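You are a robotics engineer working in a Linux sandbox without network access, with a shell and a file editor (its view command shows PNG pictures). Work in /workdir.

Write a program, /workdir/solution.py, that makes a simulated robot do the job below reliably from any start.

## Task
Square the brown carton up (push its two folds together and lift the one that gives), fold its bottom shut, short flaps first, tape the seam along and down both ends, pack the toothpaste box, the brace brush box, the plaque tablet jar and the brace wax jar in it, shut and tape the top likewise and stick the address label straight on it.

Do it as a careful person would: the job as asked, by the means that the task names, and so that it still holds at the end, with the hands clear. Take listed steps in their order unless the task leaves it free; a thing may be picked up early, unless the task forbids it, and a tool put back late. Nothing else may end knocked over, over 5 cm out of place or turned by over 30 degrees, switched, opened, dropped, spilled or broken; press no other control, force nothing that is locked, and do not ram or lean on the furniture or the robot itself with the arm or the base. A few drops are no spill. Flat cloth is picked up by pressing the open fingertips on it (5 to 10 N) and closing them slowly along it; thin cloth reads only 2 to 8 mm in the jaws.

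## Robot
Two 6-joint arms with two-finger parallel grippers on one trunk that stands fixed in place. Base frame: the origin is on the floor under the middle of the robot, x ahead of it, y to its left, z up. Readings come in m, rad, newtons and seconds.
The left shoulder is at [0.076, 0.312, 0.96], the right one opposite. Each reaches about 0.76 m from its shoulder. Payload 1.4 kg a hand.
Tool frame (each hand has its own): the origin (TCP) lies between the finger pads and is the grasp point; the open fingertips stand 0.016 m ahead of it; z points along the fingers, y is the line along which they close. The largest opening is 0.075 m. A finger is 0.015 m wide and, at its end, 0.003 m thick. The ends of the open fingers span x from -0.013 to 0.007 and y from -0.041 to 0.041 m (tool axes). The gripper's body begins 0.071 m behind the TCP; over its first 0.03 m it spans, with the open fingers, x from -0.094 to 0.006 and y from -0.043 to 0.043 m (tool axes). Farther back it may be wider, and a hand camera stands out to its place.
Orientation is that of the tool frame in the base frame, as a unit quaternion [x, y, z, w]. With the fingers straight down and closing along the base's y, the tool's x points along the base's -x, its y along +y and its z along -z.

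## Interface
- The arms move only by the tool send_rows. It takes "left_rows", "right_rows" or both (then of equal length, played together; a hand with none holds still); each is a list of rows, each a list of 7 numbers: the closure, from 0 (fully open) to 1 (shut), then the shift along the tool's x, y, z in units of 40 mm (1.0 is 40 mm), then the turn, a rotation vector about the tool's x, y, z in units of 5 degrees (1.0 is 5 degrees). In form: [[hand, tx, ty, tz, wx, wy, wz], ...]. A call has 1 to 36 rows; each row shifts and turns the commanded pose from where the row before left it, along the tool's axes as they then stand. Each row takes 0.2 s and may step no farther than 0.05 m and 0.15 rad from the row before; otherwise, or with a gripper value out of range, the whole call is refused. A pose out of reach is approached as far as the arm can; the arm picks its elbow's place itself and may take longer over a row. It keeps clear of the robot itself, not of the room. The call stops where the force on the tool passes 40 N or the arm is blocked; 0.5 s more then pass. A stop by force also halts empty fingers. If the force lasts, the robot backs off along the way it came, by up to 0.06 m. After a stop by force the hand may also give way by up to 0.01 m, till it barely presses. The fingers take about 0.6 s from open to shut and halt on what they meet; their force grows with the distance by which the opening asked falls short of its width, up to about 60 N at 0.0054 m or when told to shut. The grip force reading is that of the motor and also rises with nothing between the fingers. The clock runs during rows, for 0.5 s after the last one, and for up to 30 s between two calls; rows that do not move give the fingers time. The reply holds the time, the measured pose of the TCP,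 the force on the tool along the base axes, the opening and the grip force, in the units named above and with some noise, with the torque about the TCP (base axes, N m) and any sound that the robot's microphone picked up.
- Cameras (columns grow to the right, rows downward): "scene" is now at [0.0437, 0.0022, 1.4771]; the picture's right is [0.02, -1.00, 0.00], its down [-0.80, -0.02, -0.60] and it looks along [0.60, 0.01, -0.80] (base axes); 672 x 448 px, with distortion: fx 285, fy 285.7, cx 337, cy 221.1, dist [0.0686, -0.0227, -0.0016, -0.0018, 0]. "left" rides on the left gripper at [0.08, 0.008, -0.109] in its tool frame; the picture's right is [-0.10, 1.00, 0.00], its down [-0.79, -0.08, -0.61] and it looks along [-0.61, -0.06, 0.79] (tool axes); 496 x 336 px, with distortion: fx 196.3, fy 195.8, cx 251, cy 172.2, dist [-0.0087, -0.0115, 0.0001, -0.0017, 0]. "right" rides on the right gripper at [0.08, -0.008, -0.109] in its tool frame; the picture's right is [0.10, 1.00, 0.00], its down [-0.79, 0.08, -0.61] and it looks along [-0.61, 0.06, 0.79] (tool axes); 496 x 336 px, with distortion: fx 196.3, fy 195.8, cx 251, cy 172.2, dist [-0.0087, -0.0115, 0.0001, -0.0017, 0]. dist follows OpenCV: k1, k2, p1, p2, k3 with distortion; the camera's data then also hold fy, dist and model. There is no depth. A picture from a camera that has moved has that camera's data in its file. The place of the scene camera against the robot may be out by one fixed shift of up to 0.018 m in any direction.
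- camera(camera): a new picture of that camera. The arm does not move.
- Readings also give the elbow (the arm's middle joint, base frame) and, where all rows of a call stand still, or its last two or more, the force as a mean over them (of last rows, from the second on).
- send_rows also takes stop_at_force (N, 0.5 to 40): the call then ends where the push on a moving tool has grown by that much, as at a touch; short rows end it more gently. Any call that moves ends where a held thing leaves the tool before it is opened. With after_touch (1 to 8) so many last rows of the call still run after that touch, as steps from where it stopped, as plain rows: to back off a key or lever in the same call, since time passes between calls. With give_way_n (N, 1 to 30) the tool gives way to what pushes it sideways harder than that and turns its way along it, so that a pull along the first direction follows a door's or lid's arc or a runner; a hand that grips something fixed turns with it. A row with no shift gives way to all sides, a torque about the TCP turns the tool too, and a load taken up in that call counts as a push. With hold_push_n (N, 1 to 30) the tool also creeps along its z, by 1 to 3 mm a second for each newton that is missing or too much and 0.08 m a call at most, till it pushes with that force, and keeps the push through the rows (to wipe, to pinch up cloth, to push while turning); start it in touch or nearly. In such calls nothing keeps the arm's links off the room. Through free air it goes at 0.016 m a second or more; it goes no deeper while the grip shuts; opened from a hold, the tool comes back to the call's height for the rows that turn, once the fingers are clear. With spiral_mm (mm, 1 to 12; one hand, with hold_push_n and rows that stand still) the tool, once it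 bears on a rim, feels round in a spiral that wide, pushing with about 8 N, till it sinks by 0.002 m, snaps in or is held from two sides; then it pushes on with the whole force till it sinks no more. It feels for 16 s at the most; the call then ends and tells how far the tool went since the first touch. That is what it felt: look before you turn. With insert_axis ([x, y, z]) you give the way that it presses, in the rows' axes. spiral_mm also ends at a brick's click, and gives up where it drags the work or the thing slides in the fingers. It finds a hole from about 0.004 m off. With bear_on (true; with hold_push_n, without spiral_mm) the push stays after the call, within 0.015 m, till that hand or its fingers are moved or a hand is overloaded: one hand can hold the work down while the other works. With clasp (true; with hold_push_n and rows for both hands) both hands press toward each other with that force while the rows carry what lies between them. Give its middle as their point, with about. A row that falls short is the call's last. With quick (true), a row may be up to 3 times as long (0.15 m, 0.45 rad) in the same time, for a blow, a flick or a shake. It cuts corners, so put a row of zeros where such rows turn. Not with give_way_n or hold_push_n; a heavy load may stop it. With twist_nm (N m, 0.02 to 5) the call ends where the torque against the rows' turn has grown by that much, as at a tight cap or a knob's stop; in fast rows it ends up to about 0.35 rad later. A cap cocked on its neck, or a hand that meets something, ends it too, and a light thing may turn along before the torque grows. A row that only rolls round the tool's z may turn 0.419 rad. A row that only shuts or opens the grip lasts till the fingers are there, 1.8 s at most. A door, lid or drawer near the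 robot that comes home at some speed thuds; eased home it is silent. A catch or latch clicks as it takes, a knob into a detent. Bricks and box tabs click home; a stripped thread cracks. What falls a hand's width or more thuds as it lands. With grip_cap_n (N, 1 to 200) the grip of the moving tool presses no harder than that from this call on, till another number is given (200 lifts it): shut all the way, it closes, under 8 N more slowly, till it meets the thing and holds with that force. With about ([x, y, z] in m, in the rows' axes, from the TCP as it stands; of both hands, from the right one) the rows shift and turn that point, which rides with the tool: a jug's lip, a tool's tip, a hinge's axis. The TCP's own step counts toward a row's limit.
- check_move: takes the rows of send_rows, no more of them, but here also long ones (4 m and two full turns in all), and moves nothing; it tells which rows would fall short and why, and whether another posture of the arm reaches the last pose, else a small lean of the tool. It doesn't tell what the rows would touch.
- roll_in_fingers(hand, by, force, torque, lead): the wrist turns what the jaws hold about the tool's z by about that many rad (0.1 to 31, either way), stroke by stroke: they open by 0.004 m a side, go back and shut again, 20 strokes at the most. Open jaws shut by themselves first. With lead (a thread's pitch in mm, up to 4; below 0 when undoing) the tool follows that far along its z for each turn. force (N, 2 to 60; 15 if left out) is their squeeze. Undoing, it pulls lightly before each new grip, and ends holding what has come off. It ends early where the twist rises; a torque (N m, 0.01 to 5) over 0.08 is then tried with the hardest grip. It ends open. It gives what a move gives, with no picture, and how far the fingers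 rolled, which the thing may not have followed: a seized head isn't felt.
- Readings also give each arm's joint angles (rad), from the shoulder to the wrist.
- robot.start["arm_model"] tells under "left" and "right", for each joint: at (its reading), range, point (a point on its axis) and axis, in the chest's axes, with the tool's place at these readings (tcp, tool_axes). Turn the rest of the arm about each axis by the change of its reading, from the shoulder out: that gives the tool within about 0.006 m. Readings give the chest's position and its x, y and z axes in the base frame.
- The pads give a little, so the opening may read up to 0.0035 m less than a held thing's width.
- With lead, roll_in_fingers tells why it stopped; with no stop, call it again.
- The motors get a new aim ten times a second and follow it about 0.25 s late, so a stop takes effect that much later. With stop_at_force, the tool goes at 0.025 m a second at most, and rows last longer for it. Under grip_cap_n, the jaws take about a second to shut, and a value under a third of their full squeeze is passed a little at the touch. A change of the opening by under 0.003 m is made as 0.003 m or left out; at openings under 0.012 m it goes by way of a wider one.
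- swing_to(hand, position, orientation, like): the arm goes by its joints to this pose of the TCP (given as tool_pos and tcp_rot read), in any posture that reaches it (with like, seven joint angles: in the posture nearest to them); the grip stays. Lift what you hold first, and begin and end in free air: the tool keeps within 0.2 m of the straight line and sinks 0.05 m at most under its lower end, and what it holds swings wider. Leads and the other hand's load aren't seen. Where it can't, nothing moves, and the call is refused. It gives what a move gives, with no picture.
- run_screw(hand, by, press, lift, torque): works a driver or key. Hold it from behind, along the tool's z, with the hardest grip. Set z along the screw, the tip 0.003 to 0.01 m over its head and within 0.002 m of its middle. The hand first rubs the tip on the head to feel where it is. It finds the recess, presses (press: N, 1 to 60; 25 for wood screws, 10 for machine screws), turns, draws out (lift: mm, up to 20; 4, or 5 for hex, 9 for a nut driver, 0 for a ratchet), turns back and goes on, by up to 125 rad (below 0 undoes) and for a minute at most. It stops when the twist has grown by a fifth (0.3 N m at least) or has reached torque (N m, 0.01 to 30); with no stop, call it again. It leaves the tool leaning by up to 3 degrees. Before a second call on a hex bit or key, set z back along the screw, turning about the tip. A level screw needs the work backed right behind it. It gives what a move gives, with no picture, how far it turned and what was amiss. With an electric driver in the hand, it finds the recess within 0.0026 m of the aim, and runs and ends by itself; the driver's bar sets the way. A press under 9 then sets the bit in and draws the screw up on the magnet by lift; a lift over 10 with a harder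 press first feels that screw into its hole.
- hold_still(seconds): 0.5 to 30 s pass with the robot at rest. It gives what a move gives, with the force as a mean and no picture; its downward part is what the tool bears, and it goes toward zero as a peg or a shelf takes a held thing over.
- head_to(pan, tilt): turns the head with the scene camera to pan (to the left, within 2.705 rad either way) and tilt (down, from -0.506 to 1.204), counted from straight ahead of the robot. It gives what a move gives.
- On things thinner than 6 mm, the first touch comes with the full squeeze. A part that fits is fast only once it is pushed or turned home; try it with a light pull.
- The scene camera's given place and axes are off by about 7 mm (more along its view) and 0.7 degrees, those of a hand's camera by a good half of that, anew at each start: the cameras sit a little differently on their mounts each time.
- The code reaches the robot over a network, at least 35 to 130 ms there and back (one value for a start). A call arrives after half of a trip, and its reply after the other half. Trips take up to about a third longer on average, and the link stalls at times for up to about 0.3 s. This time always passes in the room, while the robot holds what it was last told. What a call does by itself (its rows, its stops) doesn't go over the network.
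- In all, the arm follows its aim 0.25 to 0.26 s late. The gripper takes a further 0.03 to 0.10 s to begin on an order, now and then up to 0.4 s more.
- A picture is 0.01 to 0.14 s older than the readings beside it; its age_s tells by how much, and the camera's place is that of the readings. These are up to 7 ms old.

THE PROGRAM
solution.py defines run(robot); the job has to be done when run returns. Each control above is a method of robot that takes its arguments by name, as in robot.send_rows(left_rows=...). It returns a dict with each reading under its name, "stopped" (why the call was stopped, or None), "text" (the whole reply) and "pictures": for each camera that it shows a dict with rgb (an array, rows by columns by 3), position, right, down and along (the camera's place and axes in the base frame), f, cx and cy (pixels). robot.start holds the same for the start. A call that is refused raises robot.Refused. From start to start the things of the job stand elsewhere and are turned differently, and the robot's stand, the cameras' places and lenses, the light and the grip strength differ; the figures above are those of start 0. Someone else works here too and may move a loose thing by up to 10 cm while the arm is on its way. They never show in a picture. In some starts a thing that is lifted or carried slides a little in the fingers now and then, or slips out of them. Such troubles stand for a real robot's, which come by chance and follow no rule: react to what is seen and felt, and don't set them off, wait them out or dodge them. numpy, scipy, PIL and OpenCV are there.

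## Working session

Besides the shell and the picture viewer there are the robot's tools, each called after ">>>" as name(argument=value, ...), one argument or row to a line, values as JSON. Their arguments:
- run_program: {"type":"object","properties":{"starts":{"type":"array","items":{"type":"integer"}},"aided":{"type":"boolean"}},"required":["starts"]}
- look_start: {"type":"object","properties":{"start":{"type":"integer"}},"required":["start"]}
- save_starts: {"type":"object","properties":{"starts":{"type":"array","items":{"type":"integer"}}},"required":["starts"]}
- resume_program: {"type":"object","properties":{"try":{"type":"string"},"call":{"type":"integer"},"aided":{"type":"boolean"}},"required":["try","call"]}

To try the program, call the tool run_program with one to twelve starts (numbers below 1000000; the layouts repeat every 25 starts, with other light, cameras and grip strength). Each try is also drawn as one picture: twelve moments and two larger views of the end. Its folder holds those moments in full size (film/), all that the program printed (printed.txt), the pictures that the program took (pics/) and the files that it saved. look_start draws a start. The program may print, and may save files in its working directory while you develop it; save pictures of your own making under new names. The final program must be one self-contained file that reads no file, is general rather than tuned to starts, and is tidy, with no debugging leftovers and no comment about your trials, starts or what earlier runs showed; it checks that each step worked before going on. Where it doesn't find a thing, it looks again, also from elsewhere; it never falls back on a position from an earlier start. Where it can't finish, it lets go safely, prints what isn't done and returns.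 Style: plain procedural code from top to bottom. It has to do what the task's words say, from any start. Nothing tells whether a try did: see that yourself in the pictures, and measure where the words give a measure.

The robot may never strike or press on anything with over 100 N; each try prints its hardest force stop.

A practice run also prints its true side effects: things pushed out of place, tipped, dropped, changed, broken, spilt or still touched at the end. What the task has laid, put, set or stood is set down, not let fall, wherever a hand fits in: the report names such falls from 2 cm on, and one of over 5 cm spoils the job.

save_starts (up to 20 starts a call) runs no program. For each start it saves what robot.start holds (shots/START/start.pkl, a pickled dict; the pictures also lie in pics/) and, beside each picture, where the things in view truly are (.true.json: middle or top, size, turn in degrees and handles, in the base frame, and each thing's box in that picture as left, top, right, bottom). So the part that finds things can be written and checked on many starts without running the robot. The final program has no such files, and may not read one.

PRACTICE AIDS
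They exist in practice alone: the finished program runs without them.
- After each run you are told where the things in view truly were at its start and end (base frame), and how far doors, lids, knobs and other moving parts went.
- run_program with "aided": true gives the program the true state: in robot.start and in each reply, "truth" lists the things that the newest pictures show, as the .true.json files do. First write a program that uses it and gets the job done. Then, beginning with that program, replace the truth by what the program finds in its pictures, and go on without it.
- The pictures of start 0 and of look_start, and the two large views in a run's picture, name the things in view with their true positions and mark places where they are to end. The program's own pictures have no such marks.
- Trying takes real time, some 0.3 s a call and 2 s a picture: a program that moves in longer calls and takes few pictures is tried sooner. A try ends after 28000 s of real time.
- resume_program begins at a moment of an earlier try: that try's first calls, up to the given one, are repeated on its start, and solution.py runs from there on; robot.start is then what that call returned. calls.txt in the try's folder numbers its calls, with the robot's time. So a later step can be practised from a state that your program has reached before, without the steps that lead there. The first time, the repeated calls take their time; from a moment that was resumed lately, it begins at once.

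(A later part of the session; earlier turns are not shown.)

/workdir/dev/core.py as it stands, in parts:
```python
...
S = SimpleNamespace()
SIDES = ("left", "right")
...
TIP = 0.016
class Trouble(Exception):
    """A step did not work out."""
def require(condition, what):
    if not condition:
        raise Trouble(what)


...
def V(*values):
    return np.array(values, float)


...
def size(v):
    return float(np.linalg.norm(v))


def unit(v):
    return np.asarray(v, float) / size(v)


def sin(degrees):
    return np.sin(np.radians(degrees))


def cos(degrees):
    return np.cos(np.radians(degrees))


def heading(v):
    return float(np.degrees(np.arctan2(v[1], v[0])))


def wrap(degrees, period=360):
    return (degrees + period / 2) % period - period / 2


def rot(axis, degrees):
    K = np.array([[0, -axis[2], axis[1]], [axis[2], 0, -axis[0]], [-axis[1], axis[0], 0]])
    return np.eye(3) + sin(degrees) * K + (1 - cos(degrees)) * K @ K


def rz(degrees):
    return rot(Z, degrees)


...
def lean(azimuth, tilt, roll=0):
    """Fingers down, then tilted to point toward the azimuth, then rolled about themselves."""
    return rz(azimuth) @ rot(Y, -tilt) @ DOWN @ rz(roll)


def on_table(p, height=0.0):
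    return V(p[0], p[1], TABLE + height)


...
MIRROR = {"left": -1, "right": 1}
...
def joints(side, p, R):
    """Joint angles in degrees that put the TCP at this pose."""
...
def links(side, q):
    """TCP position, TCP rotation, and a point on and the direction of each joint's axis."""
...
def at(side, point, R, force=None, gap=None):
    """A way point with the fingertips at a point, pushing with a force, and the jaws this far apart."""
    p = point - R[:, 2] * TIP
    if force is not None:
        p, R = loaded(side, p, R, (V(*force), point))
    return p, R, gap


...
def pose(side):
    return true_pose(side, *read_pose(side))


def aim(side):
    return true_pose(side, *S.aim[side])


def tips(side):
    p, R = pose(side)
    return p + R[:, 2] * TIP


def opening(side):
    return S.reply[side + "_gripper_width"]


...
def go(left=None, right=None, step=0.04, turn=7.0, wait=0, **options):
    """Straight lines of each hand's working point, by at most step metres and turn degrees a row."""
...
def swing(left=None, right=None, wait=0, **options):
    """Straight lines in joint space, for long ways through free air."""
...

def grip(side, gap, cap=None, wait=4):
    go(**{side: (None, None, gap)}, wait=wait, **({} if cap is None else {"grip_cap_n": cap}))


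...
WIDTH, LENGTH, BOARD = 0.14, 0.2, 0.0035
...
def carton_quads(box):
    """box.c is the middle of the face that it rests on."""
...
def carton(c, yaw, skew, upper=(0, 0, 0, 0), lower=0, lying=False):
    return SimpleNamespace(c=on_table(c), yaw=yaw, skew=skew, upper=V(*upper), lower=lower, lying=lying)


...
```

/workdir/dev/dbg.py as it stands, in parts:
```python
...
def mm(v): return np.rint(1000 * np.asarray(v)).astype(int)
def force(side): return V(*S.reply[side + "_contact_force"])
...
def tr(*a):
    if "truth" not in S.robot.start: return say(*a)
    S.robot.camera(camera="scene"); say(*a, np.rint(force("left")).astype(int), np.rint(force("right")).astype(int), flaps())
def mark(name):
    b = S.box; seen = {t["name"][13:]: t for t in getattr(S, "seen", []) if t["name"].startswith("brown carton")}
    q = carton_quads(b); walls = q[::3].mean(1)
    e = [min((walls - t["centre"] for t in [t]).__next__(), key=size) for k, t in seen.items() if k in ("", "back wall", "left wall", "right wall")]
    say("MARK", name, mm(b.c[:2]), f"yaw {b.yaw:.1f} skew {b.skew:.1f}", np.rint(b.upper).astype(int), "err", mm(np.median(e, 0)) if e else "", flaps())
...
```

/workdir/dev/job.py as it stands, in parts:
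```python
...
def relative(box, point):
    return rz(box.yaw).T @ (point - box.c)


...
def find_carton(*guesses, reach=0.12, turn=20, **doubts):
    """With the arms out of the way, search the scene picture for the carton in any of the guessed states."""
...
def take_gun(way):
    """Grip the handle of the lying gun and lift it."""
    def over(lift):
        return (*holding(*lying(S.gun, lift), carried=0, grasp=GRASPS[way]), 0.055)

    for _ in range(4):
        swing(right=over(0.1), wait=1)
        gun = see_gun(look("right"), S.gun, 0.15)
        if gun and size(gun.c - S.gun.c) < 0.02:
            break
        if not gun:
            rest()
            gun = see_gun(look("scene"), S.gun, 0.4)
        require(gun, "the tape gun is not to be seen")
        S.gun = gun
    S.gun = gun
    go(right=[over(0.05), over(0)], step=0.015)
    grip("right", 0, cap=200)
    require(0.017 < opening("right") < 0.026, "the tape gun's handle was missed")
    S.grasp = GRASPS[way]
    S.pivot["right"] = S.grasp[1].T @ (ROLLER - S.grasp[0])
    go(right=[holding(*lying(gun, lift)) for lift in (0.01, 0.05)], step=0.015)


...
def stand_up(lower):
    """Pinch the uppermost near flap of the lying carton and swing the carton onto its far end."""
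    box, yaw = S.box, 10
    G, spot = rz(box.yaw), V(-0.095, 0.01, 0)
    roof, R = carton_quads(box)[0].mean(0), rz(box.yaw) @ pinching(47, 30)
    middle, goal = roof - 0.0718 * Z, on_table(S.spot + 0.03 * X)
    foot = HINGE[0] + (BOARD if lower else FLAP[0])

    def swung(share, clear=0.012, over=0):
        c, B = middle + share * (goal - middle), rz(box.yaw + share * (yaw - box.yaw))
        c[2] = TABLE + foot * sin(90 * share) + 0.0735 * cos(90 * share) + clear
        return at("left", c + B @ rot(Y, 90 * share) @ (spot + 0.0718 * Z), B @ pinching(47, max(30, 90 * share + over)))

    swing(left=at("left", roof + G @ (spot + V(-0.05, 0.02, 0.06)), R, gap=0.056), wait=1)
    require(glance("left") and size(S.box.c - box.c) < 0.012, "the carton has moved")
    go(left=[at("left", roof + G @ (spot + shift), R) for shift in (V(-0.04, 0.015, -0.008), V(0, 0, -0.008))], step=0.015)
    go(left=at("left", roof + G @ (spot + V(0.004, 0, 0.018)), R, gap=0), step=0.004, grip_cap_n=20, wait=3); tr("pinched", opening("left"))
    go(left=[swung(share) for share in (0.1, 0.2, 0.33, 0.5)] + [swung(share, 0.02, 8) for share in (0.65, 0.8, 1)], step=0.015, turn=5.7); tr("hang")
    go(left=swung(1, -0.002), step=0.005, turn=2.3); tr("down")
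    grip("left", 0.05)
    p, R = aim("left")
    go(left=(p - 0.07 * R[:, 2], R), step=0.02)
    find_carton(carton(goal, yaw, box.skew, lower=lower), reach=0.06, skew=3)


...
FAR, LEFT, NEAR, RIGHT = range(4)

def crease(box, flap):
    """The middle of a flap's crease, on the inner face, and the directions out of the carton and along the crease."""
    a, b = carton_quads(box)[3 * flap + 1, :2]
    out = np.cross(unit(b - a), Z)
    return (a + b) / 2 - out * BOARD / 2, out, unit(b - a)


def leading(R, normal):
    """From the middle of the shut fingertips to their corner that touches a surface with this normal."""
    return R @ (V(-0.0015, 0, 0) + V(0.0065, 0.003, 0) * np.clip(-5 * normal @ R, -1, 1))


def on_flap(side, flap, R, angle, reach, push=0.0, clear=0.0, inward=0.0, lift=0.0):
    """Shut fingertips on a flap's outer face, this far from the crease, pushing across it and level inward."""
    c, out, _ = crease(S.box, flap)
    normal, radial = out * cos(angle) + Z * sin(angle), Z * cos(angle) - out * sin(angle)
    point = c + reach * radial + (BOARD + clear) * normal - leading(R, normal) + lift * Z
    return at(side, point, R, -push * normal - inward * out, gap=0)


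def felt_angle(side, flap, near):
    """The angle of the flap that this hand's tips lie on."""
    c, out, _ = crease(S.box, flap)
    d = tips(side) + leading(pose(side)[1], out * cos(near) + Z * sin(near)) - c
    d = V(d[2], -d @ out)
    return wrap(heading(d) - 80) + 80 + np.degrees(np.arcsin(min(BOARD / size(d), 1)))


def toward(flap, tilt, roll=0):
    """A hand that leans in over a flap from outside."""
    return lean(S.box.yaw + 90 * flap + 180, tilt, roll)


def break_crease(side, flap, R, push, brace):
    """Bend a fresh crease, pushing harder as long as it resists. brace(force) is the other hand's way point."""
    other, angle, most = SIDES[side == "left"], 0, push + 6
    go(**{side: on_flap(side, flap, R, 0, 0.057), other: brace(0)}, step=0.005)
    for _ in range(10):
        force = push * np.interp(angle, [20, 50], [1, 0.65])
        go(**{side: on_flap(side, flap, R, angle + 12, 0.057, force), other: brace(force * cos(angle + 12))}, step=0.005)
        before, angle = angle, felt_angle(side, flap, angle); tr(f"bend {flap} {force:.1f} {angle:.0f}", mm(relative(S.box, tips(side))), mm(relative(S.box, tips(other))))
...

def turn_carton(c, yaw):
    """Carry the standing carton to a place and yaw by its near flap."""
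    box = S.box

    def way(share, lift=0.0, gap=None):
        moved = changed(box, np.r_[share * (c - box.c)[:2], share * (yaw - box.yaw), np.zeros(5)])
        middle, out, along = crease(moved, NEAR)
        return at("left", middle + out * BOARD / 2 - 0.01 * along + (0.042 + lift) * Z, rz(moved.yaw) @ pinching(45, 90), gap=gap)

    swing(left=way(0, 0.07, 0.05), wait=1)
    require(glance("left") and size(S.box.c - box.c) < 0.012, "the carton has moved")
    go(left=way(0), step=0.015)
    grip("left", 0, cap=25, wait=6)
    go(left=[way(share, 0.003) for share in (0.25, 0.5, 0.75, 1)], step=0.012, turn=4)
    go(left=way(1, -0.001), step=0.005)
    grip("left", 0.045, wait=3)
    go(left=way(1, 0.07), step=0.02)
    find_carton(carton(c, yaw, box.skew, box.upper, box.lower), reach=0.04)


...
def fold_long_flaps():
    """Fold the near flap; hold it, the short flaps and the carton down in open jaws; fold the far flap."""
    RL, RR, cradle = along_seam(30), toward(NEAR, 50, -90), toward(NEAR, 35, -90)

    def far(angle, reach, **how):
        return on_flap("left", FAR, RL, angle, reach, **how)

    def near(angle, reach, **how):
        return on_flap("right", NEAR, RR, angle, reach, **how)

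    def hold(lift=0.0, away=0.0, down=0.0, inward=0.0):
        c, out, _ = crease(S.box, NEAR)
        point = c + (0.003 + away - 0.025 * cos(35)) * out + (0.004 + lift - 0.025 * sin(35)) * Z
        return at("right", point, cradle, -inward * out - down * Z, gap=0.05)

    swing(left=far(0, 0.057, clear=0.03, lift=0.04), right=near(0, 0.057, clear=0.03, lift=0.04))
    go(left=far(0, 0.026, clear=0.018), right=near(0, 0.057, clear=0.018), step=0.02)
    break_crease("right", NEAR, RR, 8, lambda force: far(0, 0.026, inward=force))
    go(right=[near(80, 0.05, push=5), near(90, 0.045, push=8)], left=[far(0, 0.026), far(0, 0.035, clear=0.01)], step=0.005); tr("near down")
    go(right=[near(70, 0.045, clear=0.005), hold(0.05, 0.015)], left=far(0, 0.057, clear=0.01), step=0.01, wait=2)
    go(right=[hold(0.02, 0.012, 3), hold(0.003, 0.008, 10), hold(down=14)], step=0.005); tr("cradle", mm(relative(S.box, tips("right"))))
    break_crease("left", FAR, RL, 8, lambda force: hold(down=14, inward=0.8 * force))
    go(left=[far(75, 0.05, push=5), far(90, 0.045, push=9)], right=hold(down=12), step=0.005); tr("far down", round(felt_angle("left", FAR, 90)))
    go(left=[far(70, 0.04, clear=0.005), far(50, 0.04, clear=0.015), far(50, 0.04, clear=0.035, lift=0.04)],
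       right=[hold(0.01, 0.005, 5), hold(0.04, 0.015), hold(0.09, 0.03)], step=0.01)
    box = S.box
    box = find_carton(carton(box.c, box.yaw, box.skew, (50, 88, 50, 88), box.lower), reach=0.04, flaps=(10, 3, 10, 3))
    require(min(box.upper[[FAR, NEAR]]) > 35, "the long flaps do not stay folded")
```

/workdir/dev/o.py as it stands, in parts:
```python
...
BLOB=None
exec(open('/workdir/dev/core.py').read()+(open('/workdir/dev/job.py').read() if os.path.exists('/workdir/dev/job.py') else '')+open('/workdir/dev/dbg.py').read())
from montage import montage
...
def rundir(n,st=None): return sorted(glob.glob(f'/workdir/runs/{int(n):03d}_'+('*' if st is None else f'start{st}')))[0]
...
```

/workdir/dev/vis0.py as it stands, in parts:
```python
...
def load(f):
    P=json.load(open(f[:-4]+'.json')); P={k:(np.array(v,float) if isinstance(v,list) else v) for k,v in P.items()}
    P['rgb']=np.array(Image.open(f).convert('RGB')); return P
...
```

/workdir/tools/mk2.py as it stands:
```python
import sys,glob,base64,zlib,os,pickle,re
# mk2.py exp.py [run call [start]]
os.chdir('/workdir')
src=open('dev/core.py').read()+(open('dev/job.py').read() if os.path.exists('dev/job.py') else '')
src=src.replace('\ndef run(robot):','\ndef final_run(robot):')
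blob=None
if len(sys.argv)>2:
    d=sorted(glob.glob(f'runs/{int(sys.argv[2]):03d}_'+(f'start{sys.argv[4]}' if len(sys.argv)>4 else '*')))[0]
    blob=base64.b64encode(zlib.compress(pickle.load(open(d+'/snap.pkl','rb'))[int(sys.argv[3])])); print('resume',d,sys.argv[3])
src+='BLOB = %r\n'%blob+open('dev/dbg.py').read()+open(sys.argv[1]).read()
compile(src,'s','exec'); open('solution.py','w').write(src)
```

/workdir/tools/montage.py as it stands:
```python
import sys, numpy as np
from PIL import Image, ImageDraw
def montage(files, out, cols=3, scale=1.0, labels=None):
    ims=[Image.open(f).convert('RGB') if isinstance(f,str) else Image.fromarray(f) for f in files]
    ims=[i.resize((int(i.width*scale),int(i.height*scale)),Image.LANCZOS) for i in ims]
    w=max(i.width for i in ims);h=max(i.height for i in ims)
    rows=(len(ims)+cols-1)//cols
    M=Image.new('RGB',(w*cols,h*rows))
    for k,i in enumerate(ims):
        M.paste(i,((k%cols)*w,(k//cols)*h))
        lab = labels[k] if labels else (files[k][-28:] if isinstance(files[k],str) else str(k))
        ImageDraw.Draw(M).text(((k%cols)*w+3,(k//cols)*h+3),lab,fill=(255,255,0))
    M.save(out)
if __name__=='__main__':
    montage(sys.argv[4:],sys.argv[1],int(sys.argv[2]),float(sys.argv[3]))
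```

>>> resume_program(
  try="runs/067_start1",
  call=88,
  aided=true,
)

```text
start 1: the program ran to its end; ended at 204 s after 40 calls; force stops 0; side effects: none; picture: runs/069_start1/film.png
truly, at the start (base frame, m): brown carton middle [0.454, 0.01, 0.742], turned -90.0 degrees; toothpaste box middle [0.559, 0.249, 0.759], turned -91.0 degrees; brown carton inside top [0.409, 0.01, 0.813], turned -90.0 degrees; brace brush box middle [0.476, 0.251, 0.755], turned -91.0 degrees; plaque tablet jar middle [0.382, 0.292, 0.764], turned -91.0 degrees; brace wax jar middle [0.381, 0.214, 0.76], turned -91.0 degrees; address label middle [0.452, -0.475, 0.815], turned -99.0 degrees; folded teal t-shirt middle [0.444, 0.482, 0.792], turned -90.0 degrees; folded teal t-shirt middle [0.445, 0.483, 0.771], turned -89.0 degrees; label feeder middle [0.483, -0.479, 0.777], turned -99.0 degrees; folded teal t-shirt middle [0.449, 0.476, 0.75], turned -91.0 degrees; red tape gun middle [0.463, -0.299, 0.769], turned 2.0 degrees; brown carton back bottom flap middle [0.368, -0.13, 0.751], turned to 0.0 degrees (shut 90.0, open 0.0); white goods tray middle [0.461, 0.251, 0.745], turned -91.0 degrees; brown carton back wall middle [0.454, -0.13, 0.751], turned to 178.0 degrees (shut 90.0, open 0.0)
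truly, at the end (base frame, m): brown carton middle [0.352, 0.007, 0.861], turned -73.0 degrees; toothpaste box middle [0.559, 0.249, 0.759], turned -91.0 degrees; brown carton inside top [0.421, 0.028, 0.906], turned -73.0 degrees; brace brush box middle [0.476, 0.251, 0.755], turned -91.0 degrees; plaque tablet jar middle [0.382, 0.292, 0.764], turned -91.0 degrees; brace wax jar middle [0.381, 0.214, 0.76], turned -91.0 degrees; address label middle [0.452, -0.475, 0.815], turned -99.0 degrees; brown carton left bottom flap middle [0.394, 0.113, 0.944], turned to 1.3 degrees (shut 90.0, open 0.0); brown carton right bottom flap middle [0.453, -0.08, 0.944], turned to 1.4 degrees (shut 90.0, open 0.0); brown carton front bottom flap middle [0.352, 0.007, 0.948], turned to 0.1 degrees (shut 90.0, open 0.0); brown carton left wall middle [0.394, 0.114, 0.861], turned to 80.2 degrees (shut 90.0, open 0.0); brown carton right wall middle [0.453, -0.081, 0.861], turned to 80.2 degrees (shut 90.0, open 0.0); brown carton back bottom flap middle [0.494, 0.026, 0.948], turned to -0.0 degrees (shut 90.0, open 0.0); brown carton back wall middle [0.494, 0.026, 0.861], turned to 99.8 degrees (shut 90.0, open 0.0); brown carton left top flap middle [0.394, 0.114, 0.779], turned to 0.7 degrees (shut 90.0, open 0.0); brown carton right top flap middle [0.453, -0.081, 0.779], turned to -0.0 degrees (shut 90.0, open 0.0)
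truly, parts that move: brown carton back bottom flap turns from 90 (shut) to 0 (open) degrees: 0 at the start, 0 to 0 on the way, -0 at the end; brown carton back wall turns from 90 (shut) to 0 (open) degrees: 178 at the start, 99.2 to 178 on the way, 99.8 at the end; brown carton left bottom flap turns from 90 (shut) to 0 (open) degrees: 0 at the start, 0 to 13.1 on the way, 1.3 at the end; brown carton left wall turns from 90 (shut) to 0 (open) degrees: 77.9 at the start, 77.9 to 80.8 on the way, 80.2 at the end; brown carton right bottom flap turns from 90 (shut) to 0 (open) degrees: -0 at the start, -0 to 8.5 on the way, 1.4 at the end; brown carton front bottom flap turns from 90 (shut) to 0 (open) degrees: 0.1 at the start, 0.1 to 0.1 on the way, 0.1 at the end; brown carton left top flap turns from 90 (shut) to 0 (open) degrees: 0.7 at the start, 0.7 to 0.7 on the way, 0.7 at the end; brown carton right wall turns from 90 (shut) to 0 (open) degrees: 77.9 at the start, 77.9 to 80.8 on the way, 80.2 at the end
[88] pose 20 90 20 0
[92] 0 [-11  99 238] [   8 -110  215] [-3  1  7] [-1 -1 -1] LBF=9 LW=78 |[345  15 861] -80 90
[94] 1.5 [-12  96 238] [   9 -107  215] [0 2 7] [ 0 -1  0] LBF=11 LW=79 RBF=3 |[346  15 861] -80 90
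[96] 3 [-12  93 238] [   8 -104  216] [-3  2  6] [ 1 -2  0] LBF=13 LW=79 RBF=6 |[346  15 861] -80 90
[98] off [ 0  0 -1] [-1 -1  0] LW=79 |[345  15 861] -80 90
[98] pose 35 90 20 0
[102] 0 [-16 110 217] [   9 -110  215] [0 1 0] [-2 -2  0] LW=79 RBF=2 |[345  15 861] -79 90
[104] 1.5 [-16 107 218] [   9 -106  215] [ 0  2 -1] [-2 -1  0] LBF=2 LW=79 RBF=3 |[348  12 861] -77 90
[106] 3 [-14 103 221] [   7 -101  216] [1 1 2] [ 0 -1  0] LBF=5 LW=79 RBF=5 |[351   8 861] -73 90
[108] off [0 0 0] [0 0 0] LW=79 |[351   9 861] -73 90
[108] pose 8 90 25 0.04
[112] 0 [-25  86 217] [ 20 -85 219] [ 0  2 -1] [ 0 -1 -1] LW=79 |[351   8 861] -73 90
[114] 1.5 [-25  84 217] [ 20 -83 219] [ 1 -1  1] [ 1 -1 -2] LBF=2 LW=79 RBF=3 |[351   7 861] -73 90
[116] 3 [-25  81 218] [ 20 -79 220] [1 0 0] [ 2 -2  1] LBF=4 LW=81 RBF=6 |[352   5 862] -73 90
[118] off [-1  1 -2] [-2 -2 -1] LW=81 |[351   6 861] -73 90
[118] pose 20 0 20 0
[122] 0 [-18 117 215] [  14 -115  215] [-2  2 -1] [ 1 -1  0] LBF=3 LW=80 RBF=3 |[352   6 861] -72 90
[124] 1.5 [-18 112 215] [  14 -111  216] [-1  2 -2] [-1 -1 -1] LBF=5 LW=80 RBF=6 |[352   6 862] -72 90
[126] 3 [-18 108 216] [  14 -107  216] [0 2 0] [ 1 -3  0] LBF=8 LW=80 RBF=8 |[352   6 862] -72 90
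[128] off [-1  2  0] [1 1 1] LW=80 |[352   7 861] -73 90
```

```bash
cd /workdir && ls runs/069_start1/film runs/069_start1/pics | head -40; sed -n '88,94p' runs/069_start1/calls.txt; cat tools/last.py | head -30
```

```text
runs/069_start1/film:
00_152s.png
01_165s.png
02_166s.png
03_170s.png
04_176s.png
05_177s.png
06_185s.png
07_186s.png
08_191s.png
09_199s.png
10_201s.png
11_204s.png

runs/069_start1/pics:
112_right.json
112_right.png
117_scene.json
117_scene.png
119_scene.json
119_scene.png
121_scene.json
121_scene.png
123_scene.json
123_scene.png
127_scene.json
127_scene.png
129_scene.json
129_scene.png
131_scene.json
131_scene.png
133_scene.json
133_scene.png
137_scene.json
137_scene.png
139_scene.json
139_scene.png
141_scene.json
141_scene.png
143_scene.json
88 159.1 s camera
89 161.8 s send_rows
90 163.4 s send_rows
91 164.8 s send_rows
92 165.0 s camera
93 166.1 s send_rows
94 166.2 s camera
import sys,glob,os
sys.path.insert(0,'/workdir/tools')
from montage import montage
import argparse
ap=argparse.ArgumentParser();ap.add_argument('-r',default=None);ap.add_argument('-c',type=int,default=3);ap.add_argument('-s',type=float,default=1.0)
ap.add_argument('-k',default='');ap.add_argument('-a',type=int,default=0);ap.add_argument('-b',type=int,default=999);ap.add_argument('--crop',default=None);ap.add_argument('--film',action='store_true');ap.add_argument('-o',default='/workdir/tmp/m.png')
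ap.add_argument('-i',default=None)
a=ap.parse_args()
runs=sorted(glob.glob('/workdir/runs/*'),key=lambda p:int(os.path.basename(p).split('_')[0]))
run=runs[-1] if a.r is None else [r for r in runs if int(os.path.basename(r).split('_')[0])==int(a.r)][0]
fs=sorted(glob.glob(run+('/film/*' if a.film else '/pics/*')+a.k+'*.png'),key=lambda p:int(os.path.basename(p).split('_')[0]))
if not a.film: fs=[f for f in fs if not os.path.basename(f).startswith('000')]
fs=fs[a.a:a.b]
if a.i: fs=[fs[int(i)] for i in a.i.split(',')]
from PIL import Image;import numpy as np
ims=[]
for f in fs:
    im=Image.open(f).convert('RGB')
    if a.crop and ('scene' in f or a.film or a.k): im=im.crop(tuple(map(int,a.crop.split(','))))
    ims.append(np.array(im))
montage(ims,a.o,a.c,a.s,[os.path.basename(f)[:-4] for f in fs]);print(run,len(fs))
```

```bash
cd /workdir && python3 tools/last.py --film -i 1,3,5,7,9,11 -c 3 -s 0.7
```

```text
/workdir/runs/069_start1 6
```

View /workdir/tmp/m.png

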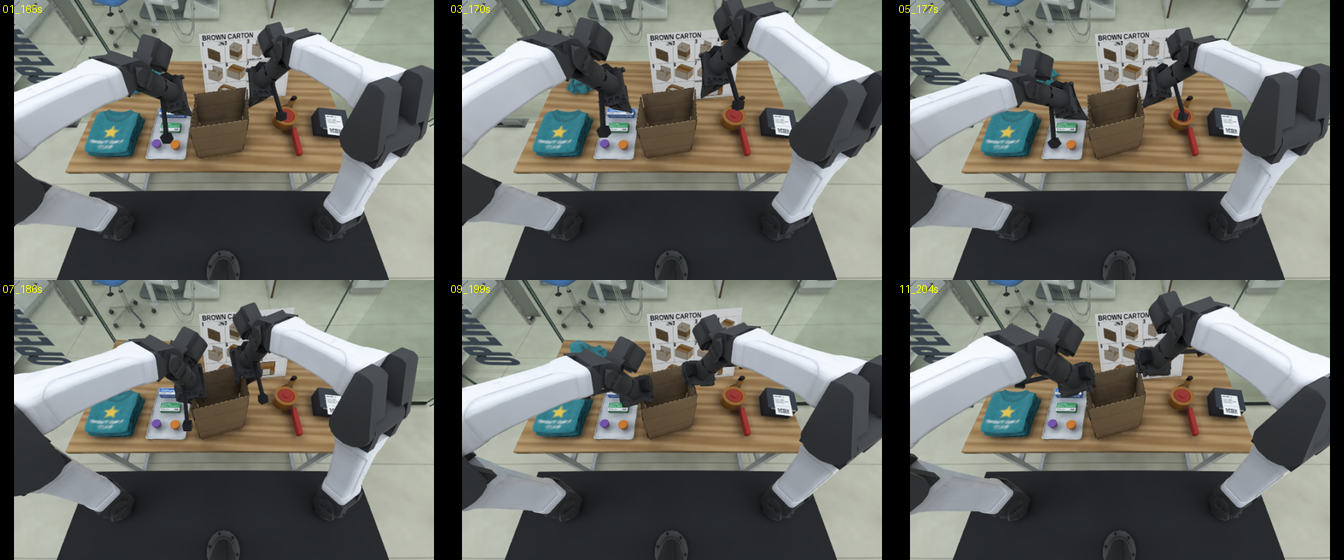

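```bash
cd /workdir && cat > tmp/t.py <<'EOF'
exec(open('/workdir/dev/o.py').read())
sn=pickle.load(open(rundir(69)+'/snap.pkl','rb'))
def st(n):
    for k,v in pickle.loads(sn[n]).items(): setattr(S,k,v)
st(88); a=aim('left'); print(mm(relative(S.box,tips('left'))))
st(89); b=aim('left'); print(mm(relative(S.box,tips('left'))),mm(relative(S.box,b[0]+b[1][:,2]*TIP)),force('left'))
q,r=joints('left',*a),joints('left',*b)
for f in np.linspace(0,1,11):
    p,R=links('left',q+f*(r-q))[:2]; print(mm(relative(S.box,p+R[:,2]*TIP)))
st(90); b=aim('left'); print(mm(relative(S.box,tips('left'))),mm(relative(S.box,b[0]+b[1][:,2]*TIP)),force('left'))
EOF
python3 tmp/t.py
```

```text
[-58  95 274]
[-13 125 266] [-12 125 268] [-1.6  0.8 -1.1]
[-53  92 276]
[-50  95 274]
[-46  99 273]
[-42 102 272]
[-38 105 271]
[-34 109 271]
[-30 112 270]
[-26 115 269]
[-21 118 269]
[-17 122 268]
[-12 125 268]
[ -9 116 235] [-12 125 218] [-1.8 -0.3  6. ]
```

```bash
cd /workdir && cat >> tmp/t.py <<'EOF'
for n in range(88,104): st(n); print(n, opening('left'), opening('right'), S.reply['left_grip_force'])
EOF
python3 tmp/t.py | tail -16; python3 -c "
from PIL import Image
a=Image.open('/workdir/runs/069_start1/pics/117_scene.png').crop((200,100,480,330)).resize((840,690),Image.BICUBIC); a.save('/workdir/tmp/m.png')"
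```

```text
88 0.0746 0.0749 0.0
89 0.0389 0.0 0.0
90 0.0162 0.0 0.1
91 0.0 0.0 42.5
92 0.0 0.0 42.5
93 0.0 0.0 42.0
94 0.0 0.0 42.0
95 0.0 0.0 42.3
96 0.0 0.0 42.3
97 0.0 0.0 42.0
98 0.0 0.0 42.0
99 0.0 0.0 42.7
100 0.0 0.0 41.8
101 0.0 0.0 42.6
102 0.0 0.0 42.6
103 0.0 0.0 42.7
```

View /workdir/tmp/m.png

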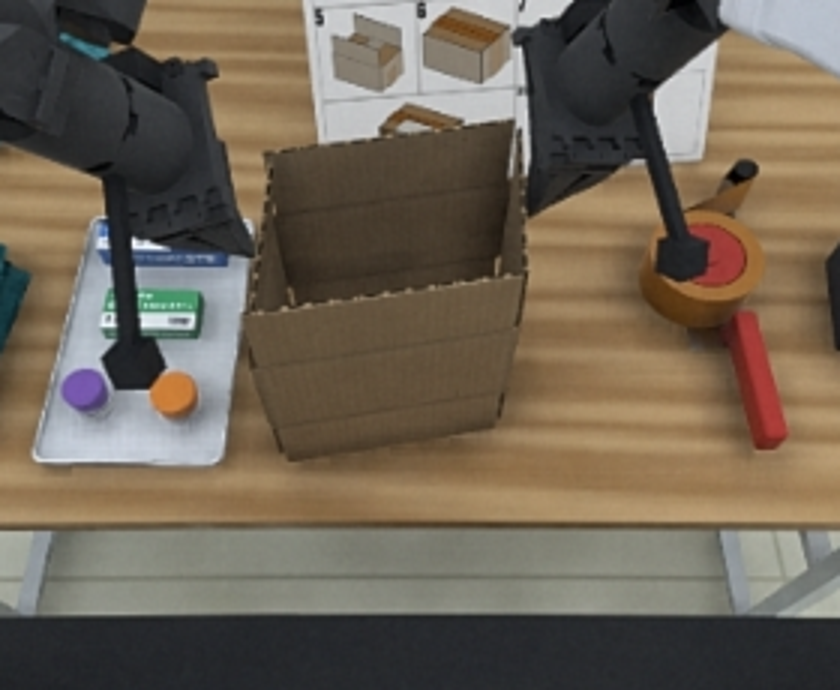

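```bash
cd /workdir
python3 - <<'EOF'
p='/workdir/dev/core.py'; s=open(p).read()
s=s.replace('''def grip(side, gap, cap=None, wait=4):
    go(**{side: (None, None, gap)}, wait=wait, **({} if cap is None else {"grip_cap_n": cap}))''','''def grip(side, gap, cap=200, wait=3):
    go(**{side: (None, None, gap)}, wait=wait, grip_cap_n=cap)''')
open(p,'w').write(s)
p='/workdir/dev/job.py'; s=open(p).read()
s=s.replace('grip("right", 0, cap=200)','grip("right", 0)')
s=s.replace('''    go(left=at("left", roof + G @ (spot + V(0.004, 0, 0.018)), R, gap=0), step=0.004, grip_cap_n=20, wait=3); tr("pinched", opening("left"))
''','''    go(left=at("left", roof + G @ (spot + V(0.004, 0, 0.012)), R, gap=0.015), step=0.005)
    grip("left", 0, cap=20); tr("pinched", opening("left"))
''')
a=s.index('def crease('); b=s.index('def turn_carton(')
s=s[:a]+'''def crease(box, flap):
    """The middle of a flap's crease, on the inner face, and the directions out of the carton and along the crease."""
    a, b = carton_quads(box)[3 * flap + 1, :2]
    out = np.cross(unit(b - a), Z)
    return (a + b) / 2 - out * BOARD / 2, out, unit(b - a)


def leading(R, normal, gap):
    """From between the fingertips to the edge that touches a surface with this normal: a pad's, if the jaws are open."""
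    facing = np.clip(5 * normal @ R, -1, 1)
    return R @ V(-0.0015 - 0.0065 * facing[0], facing[1] * (gap / 2 if gap else -0.003), 0)


def on_flap(side, flap, R, angle, reach, push=0.0, clear=0.0, inward=0.0, lift=0.0, gap=0.0):
    """Fingertips on a flap's outer face, this far from the crease, pushing across it and level inward.

    Short flaps are pushed a little toward the long diagonal, which squares a skewed carton instead of collapsing it.
    """
    c, out, along = crease(S.box, flap)
    c = c + flap % 2 * 0.0012 * (S.box.skew - 90) * along
    normal, radial = out * cos(angle) + Z * sin(angle), Z * cos(angle) - out * sin(angle)
    point = c + reach * radial + (BOARD + clear) * normal - leading(R, normal, gap) + lift * Z
    line = unit((S.box.c - c) * V(1, 1, 0))
    return at(side, point, R, (push * cos(angle) + inward) * line - push * sin(angle) * Z, gap)


def felt_angle(side, flap, near):
    """The angle of the flap that this hand's tips lie on."""
    c, out, _ = crease(S.box, flap)
    d = tips(side) + leading(pose(side)[1], out * cos(near) + Z * sin(near), S.gap[side]) - c
    d = V(d[2], -d @ out)
    return wrap(heading(d) - 80) + 80 + np.degrees(np.arcsin(min(BOARD / size(d), 1)))


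def toward(flap, tilt, roll=0):
    """A hand that leans in over a flap from outside."""
    return lean(S.box.yaw + 90 * flap + 180, tilt, roll)


def break_crease(side, flap, R, gap, push, brace):
    """Bend a fresh crease, pushing harder as long as it resists. brace(force) is the other hand's way point."""
    other, angle, most = SIDES[side == "left"], 0, push + 6
    go(**{side: on_flap(side, flap, R, 0, 0.057, gap=gap), other: brace(0)}, step=0.005)
    for _ in range(10):
        force = push * np.interp(angle, [20, 50], [1, 0.65])
        go(**{side: on_flap(side, flap, R, angle + 12, 0.057, force, gap=gap), other: brace(force * cos(angle + 12))}, step=0.005)
        before, angle = angle, felt_angle(side, flap, angle); tr(f"bend {flap} {force:.1f} {angle:.0f}", mm(relative(S.box, tips(side))), mm(relative(S.box, tips(other))))
        if angle > 58:
            return
        if angle < before + 7:
            push = min(push + 1.5, most)
    raise Trouble("a flap does not fold")


def fold_short_flaps():
    """Break one crease after the other with the pads of open jaws, then overbend both flaps so that they rest level."""
    flaps, G = {"left": LEFT, "right": RIGHT}, rz(S.box.yaw)
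    turns = {s: G @ rot(Y, -25) @ G.T @ toward(flaps[s], 12, 90 * MIRROR[s]) for s in SIDES}

    def astride(side, angle, reach, **how):
        return on_flap(side, flaps[side], turns[side], angle, reach, gap=0.055, **how)

    def way(side, angle, **how):
        tilt = np.interp(angle, [55, 90, 115, 135, 150], [50, 40, 35, 28, 21])
        return on_flap(side, flaps[side], toward(flaps[side], tilt), angle, 0.048, **how)

    swing(**{s: astride(s, 0, 0.057, clear=0.02, lift=0.05) for s in SIDES})
    go(right=astride("right", 0, 0.057, clear=0.018), left=astride("left", 0, 0.026, clear=0.018), step=0.02)
    break_crease("right", RIGHT, turns["right"], 0.055, 6, lambda force: astride("left", 0, 0.026, inward=force))
    go(right=[astride("right", 50, 0.055), astride("right", 35, 0.05, clear=0.004), astride("right", 35, 0.024, clear=0.006)],
       left=[astride("left", 0, 0.026), astride("left", 0, 0.035, clear=0.01), astride("left", 0, 0.057, clear=0.01)], step=0.01)
    break_crease("left", LEFT, turns["left"], 0.055, 6, lambda force: astride("right", 35, 0.024, inward=force))
    go(left=[astride("left", 45, 0.055), astride("left", 30, 0.057, clear=0.01), astride("left", 30, 0.057, clear=0.01, lift=0.05)],
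       right=[astride("right", 35, 0.024), astride("right", 30, 0.04, clear=0.01), astride("right", 30, 0.057, clear=0.01, lift=0.05)], step=0.012); tr("broken")
    S.box.skew = np.clip(S.box.skew, 86, 94)
    swing(**{s: way(s, 30, clear=0.02, lift=0.05) for s in SIDES})
    go(**{s: way(s, 30, clear=0.015) for s in SIDES}, step=0.02)
    go(**{s: [way(s, 35)] + [way(s, angle, push=3) for angle in (55, 70, 85, 100, 120)] for s in SIDES}, step=0.006); tr("120", [round(felt_angle(s, flaps[s], 120)) for s in SIDES])
    go(**{s: [way(s, angle, push=4.5) for angle in (135, 145, 152)] for s in SIDES}, step=0.004); tr("152", [round(felt_angle(s, flaps[s], 150)) for s in SIDES])
    go(**{s: [way(s, angle) for angle in (140, 120, 100, 80)] + [way(s, 70, clear=0.015, lift=0.07)] for s in SIDES}, step=0.01)
    box = S.box
    box = find_carton(carton(box.c, box.yaw, box.skew, (0, 87, 0, 87), box.lower), reach=0.04, flaps=(3, 8, 3, 8))
    require(min(box.upper[[LEFT, RIGHT]]) > 76, "the short flaps do not stay down")


'''+s[b:]
s=s.replace('break_crease("right", NEAR, RR, 8,','break_crease("right", NEAR, RR, 0, 8,').replace('break_crease("left", FAR, RL, 8,','break_crease("left", FAR, RL, 0, 8,')
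s=s.replace('''    grip("left", 0, cap=25, wait=6)
''','''    grip("left", 0.015)
    grip("left", 0, cap=25)
''')
open(p,'w').write(s)
EOF
cat > dev/e1.py <<'EOF'
def main():
    S.n = 88; grip("left", 0.055)
    fold_short_flaps(); mark("short")
    turn_carton(on_table(V(0.44, min(S.spot[1], 0.02))), 55); mark("turned")
    fold_long_flaps(); mark("long")
EOF
python3 tools/mk2.py dev/e1.py 67 4
```

```text
resume runs/067_start1 4
```

>>> resume_program(
  try="runs/067_start1",
  call=88,
  aided=true,
)

```text
start 1: the program ran to its end; ended at 297 s after 88 calls; force stops 0; side effects: none; picture: runs/070_start1/film.png
truly, at the start (base frame, m): brown carton middle [0.454, 0.01, 0.742], turned -90.0 degrees; toothpaste box middle [0.559, 0.249, 0.759], turned -91.0 degrees; brown carton inside top [0.409, 0.01, 0.813], turned -90.0 degrees; brace brush box middle [0.476, 0.251, 0.755], turned -91.0 degrees; plaque tablet jar middle [0.382, 0.292, 0.764], turned -91.0 degrees; brace wax jar middle [0.381, 0.214, 0.76], turned -91.0 degrees; address label middle [0.452, -0.475, 0.815], turned -99.0 degrees; folded teal t-shirt middle [0.444, 0.482, 0.792], turned -90.0 degrees; folded teal t-shirt middle [0.445, 0.483, 0.771], turned -89.0 degrees; label feeder middle [0.483, -0.479, 0.777], turned -99.0 degrees; folded teal t-shirt middle [0.449, 0.476, 0.75], turned -91.0 degrees; red tape gun middle [0.463, -0.299, 0.769], turned 2.0 degrees; brown carton back bottom flap middle [0.368, -0.13, 0.751], turned to 0.0 degrees (shut 90.0, open 0.0); white goods tray middle [0.461, 0.251, 0.745], turned -91.0 degrees; brown carton back wall middle [0.454, -0.13, 0.751], turned to 178.0 degrees (shut 90.0, open 0.0)
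truly, at the end (base frame, m): brown carton middle [0.402, -0.068, 0.861], turned -26.0 degrees; toothpaste box middle [0.559, 0.249, 0.759], turned -91.0 degrees; brown carton inside top [0.434, -0.004, 0.906], turned -26.0 degrees; brace brush box middle [0.476, 0.251, 0.755], turned -91.0 degrees; plaque tablet jar middle [0.382, 0.292, 0.764], turned -91.0 degrees; brace wax jar middle [0.381, 0.214, 0.76], turned -91.0 degrees; address label middle [0.452, -0.475, 0.815], turned -99.0 degrees; folded teal t-shirt middle [0.444, 0.482, 0.792], turned -90.0 degrees; folded teal t-shirt middle [0.445, 0.483, 0.771], turned -89.0 degrees; folded teal t-shirt middle [0.449, 0.476, 0.75], turned -91.0 degrees; label feeder middle [0.483, -0.479, 0.777], turned -99.0 degrees; white goods tray middle [0.461, 0.251, 0.745], turned -91.0 degrees; red tape gun middle [0.484, -0.299, 0.769], turned 2.0 degrees; brown carton left wall middle [0.346, 0.041, 0.861], turned to 87.2 degrees (shut 90.0, open 0.0)
truly, parts that move: brown carton back bottom flap turns from 90 (shut) to 0 (open) degrees: 0 at the start, -2.2 to 90.3 on the way, 47.5 at the end; brown carton back wall turns from 90 (shut) to 0 (open) degrees: 178 at the start, 90.6 to 178 on the way, 92.8 at the end; brown carton left bottom flap turns from 90 (shut) to 0 (open) degrees: 0 at the start, 0 to 159.5 on the way, 89 at the end; brown carton left wall turns from 90 (shut) to 0 (open) degrees: 77.9 at the start, 77.9 to 89.4 on the way, 87.2 at the end; brown carton right bottom flap turns from 90 (shut) to 0 (open) degrees: -0 at the start, -0 to 147.8 on the way, 88.6 at the end; brown carton front bottom flap turns from 90 (shut) to 0 (open) degrees: 0.1 at the start, -3.7 to 90.3 on the way, 53.2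 at the end; brown carton left top flap turns from 90 (shut) to 0 (open) degrees: 0.7 at the start, 0.7 to 0.7 on the way, 0.7 at the end; brown carton right wall turns from 90 (shut) to 0 (open) degrees: 77.9 at the start, 77.9 to 89.4 on the way, 87.2 at the end
-1  2  1] BBF=-2 FBF=-2 LBF=160 LW=87 RBF=148 |[352  -2 861] -74 90
[127]   scene ['32/56', '34/58', '28/52', '32/56', '31/53'] 0.59
[127] MARK short [419  19] yaw 16.3 skew 92.6 [-4 85  2 86] err [-2  4  0] LBF=90 LW=87 |[351  -2 861] -74 90
[129]   sight left 31/0.54/67 [ 0  1 -2] [0.2 0.4 0.2] [ 0 -1]
[138]   scene ['50/75', '49/74', '41/66', '48/73', '48/73'] 0.59
[138] MARK turned [435   8] yaw 54.7 skew 92.8 [-5 84  2 79] err [-1  4  0] LBF=85 LW=87 |[392 -53 861] -36 90
[143] bend 2 8.0 15 [-57  -2 240] [ 64   6 193] [3 6 0] [-3 -5  2] BBF=13 FBF=18 LBF=85 LW=89 RBF=79 |[401 -64 861] -29 90
[145] bend 2 8.0 23 [-47  -3 237] [ 71   7 193] [4 7 2] [-5 -8  6] BBF=12 BTF=2 FBF=22 LBF=85 LW=89 RBF=80 |[408 -62 861] -26 90
[147] bend 2 7.7 28 [-40  -4 235] [ 76   8 193] [2 7 1] [-6 -8  7] BBF=12 BTF=4 FBF=24 LBF=85 LW=89 RBF=80 |[413 -59 861] -25 90
[149] bend 2 8.6 32 [-36  -4 234] [ 77   8 193] [3 7 0] [-7 -7  8] BBF=12 BTF=5 FBF=27 LBF=85 LW=89 RBF=81 |[415 -58 861] -24 90
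[151] bend 2 9.5 36 [-31  -3 231] [ 77   7 193] [5 7 2] [-6 -9 10] BBF=12 BTF=5 FBF=30 LBF=86 LW=89 RBF=82 |[415 -57 861] -24 90
[153] bend 2 10.2 41 [-26  -1 226] [ 76   7 193] [4 6 0] [-5 -5  9] BBF=12 BTF=2 FBF=39 LBF=88 LW=88 RBF=83 |[414 -60 861] -24 90
[155] bend 2 10.5 58 [-25   3 204] [ 61   4 194] [2 3 1] [ 0 -2  4] BBF=10 FBF=63 FTF=6 LBF=89 LW=88 RBF=87 |[403 -73 861] -25 90
[157] bend 2 9.1 86 [-24   5 180] [ 60   4 195] [1 1 0] [ 2 -1  4] BBF=6 FBF=84 FTF=6 LBF=90 LW=87 RBF=89 |[398 -77 861] -26 90
[159] near down [-2  1  0] [0 0 8] BBF=2 FBF=90 FTF=4 LBF=90 LW=87 RBF=90 |[398 -76 861] -26 90
[162] cradle [-63  13 154] [-1  2  0] [-3 -1 14] FBF=90 FTF=-4 LBF=90 LW=87 RBF=90 |[404 -65 861] -26 90
[165] bend 0 8.0 21 [ 55  -1 225] [-60  13 156] [3 7 1] [-6 -6 14] BBF=16 FBF=90 FTF=-4 LBF=90 LW=87 RBF=90 |[404 -65 861] -26 90
[167] bend 0 7.9 41 [ 40  -3 218] [-60  13 156] [6 4 5] [-4 -5 14] BBF=36 FBF=90 FTF=-4 LBF=90 LW=87 RBF=90 |[404 -65 861] -26 90
[169] bend 0 6.1 53 [ 32  -4 210] [-61  13 155] [2 4 4] [-4 -4 15] BBF=48 FBF=90 FTF=-4 LBF=90 LW=87 RBF=90 |[404 -65 861] -26 90
[171] bend 0 5.2 62 [ 26  -5 202] [-62  13 154] [2 0 6] [-3 -4 15] BBF=59 FBF=90 FTF=-3 LBF=90 LW=87 RBF=90 |[404 -65 861] -26 90
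[173] far down 94 [0 0 9] [-2 -1 12] BBF=90 BTF=7 FBF=90 FTF=-4 LBF=90 LW=87 RBF=90 |[404 -65 861] -26 90
[176]   scene ['44/68', '47/71', '47/71', '43/67', '41/65'] 0.59
[176] MARK long [438   1] yaw 63.8 skew 92.3 [48 89 54 89] err [2 5 0] LW=87 |[402 -68 861] -26 90
```

```bash
cd /workdir && head -22 runs/070_start1/printed.txt
```

```text
[94] bend 3 6.0 18 [  2 -61 227] [-12  73 201] [-3  6 -2] [ 1 -5  0] LBF=6 LW=87 RBF=17 |[341   4 862] -80 90
[96] bend 3 6.0 34 [  4 -46 220] [-12  74 201] [ 0  4 -1] [-1 -4  2] LBF=6 LW=87 RBF=34 |[342   4 861] -80 90
[98] bend 3 5.0 47 [  9 -37 212] [-11  75 200] [ 0  3 -1] [-1 -4  1] LBF=5 LW=86 RBF=46 |[344   5 861] -78 90
[100] bend 3 4.1 55 [ 11 -33 207] [-10  76 200] [0 1 1] [-2 -3  3] LBF=4 LW=86 RBF=52 |[346   6 861] -78 90
[102] bend 3 3.9 62 [ 13 -30 202] [ -9  77 201] [ 0 -1  0] [-1 -1  4] BBF=-2 BTF=3 LBF=3 LW=86 RBF=59 |[347   6 861] -78 90
[106] bend 1 6.0 17 [-14  62 231] [ 11 -54 200] [-1  4  0] [ 1 -3  1] BBF=-2 LBF=15 LW=85 RBF=43 |[350   4 862] -75 90
[108] bend 1 6.0 32 [-17  49 225] [ 10 -54 200] [-1  5  2] [ 0 -4  0] BBF=-2 LBF=28 LW=85 RBF=44 |[349   2 861] -74 90
[110] bend 1 5.1 42 [-17  41 219] [ 11 -54 200] [2 3 4] [ 0 -2  1] BBF=-2 LBF=39 LW=85 RBF=43 |[349   2 861] -74 90
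[112] bend 1 4.5 48 [-17  37 215] [ 11 -56 200] [0 3 5] [ 1 -1  2] BBF=-2 FBF=-2 LBF=45 LW=85 RBF=42 |[349   2 861] -74 90
[114] bend 1 5.0 56 [-17  31 210] [ 11 -56 200] [0 1 5] [-1 -2  1] BBF=-2 FBF=-3 LBF=53 LW=85 RBF=40 |[349   2 861] -74 90
[116] bend 1 4.9 61 [-17  29 206] [ 11 -57 201] [-1  4  5] [-3 -3  1] BBF=-2 FBF=-4 LBF=58 LW=85 RBF=38 |[349   2 861] -74 90
[118] broken [-2  0 -1] [-2 -1 -1] BBF=-2 FBF=-2 LBF=28 LW=85 RBF=28 |[349   2 861] -74 90
[122] 120 [117, 117] [ 0 -1  4] [-2  0  2] BBF=-2 FBF=-2 LBF=116 LW=87 RBF=110 |[352  -2 861] -74 90
[124] 152 [161, 160] [ 1 -3  1] [-1  2  1] BBF=-2 FBF=-2 LBF=160 LW=87 RBF=148 |[352  -2 861] -74 90
[127]   scene ['32/56', '34/58', '28/52', '32/56', '31/53'] 0.59
[127] MARK short [419  19] yaw 16.3 skew 92.6 [-4 85  2 86] err [-2  4  0] LBF=90 LW=87 |[351  -2 861] -74 90
[129]   sight left 31/0.54/67 [ 0  1 -2] [0.2 0.4 0.2] [ 0 -1]
[138]   scene ['50/75', '49/74', '41/66', '48/73', '48/73'] 0.59
[138] MARK turned [435   8] yaw 54.7 skew 92.8 [-5 84  2 79] err [-1  4  0] LBF=85 LW=87 |[392 -53 861] -36 90
[143] bend 2 8.0 15 [-57  -2 240] [ 64   6 193] [3 6 0] [-3 -5  2] BBF=13 FBF=18 LBF=85 LW=89 RBF=79 |[401 -64 861] -29 90
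[145] bend 2 8.0 23 [-47  -3 237] [ 71   7 193] [4 7 2] [-5 -8  6] BBF=12 BTF=2 FBF=22 LBF=85 LW=89 RBF=80 |[408 -62 861] -26 90
[147] bend 2 7.7 28 [-40  -4 235] [ 76   8 193] [2 7 1] [-6 -8  7] BBF=12 BTF=4 FBF=24 LBF=85 LW=89 RBF=80 |[413 -59 861] -25 90
```

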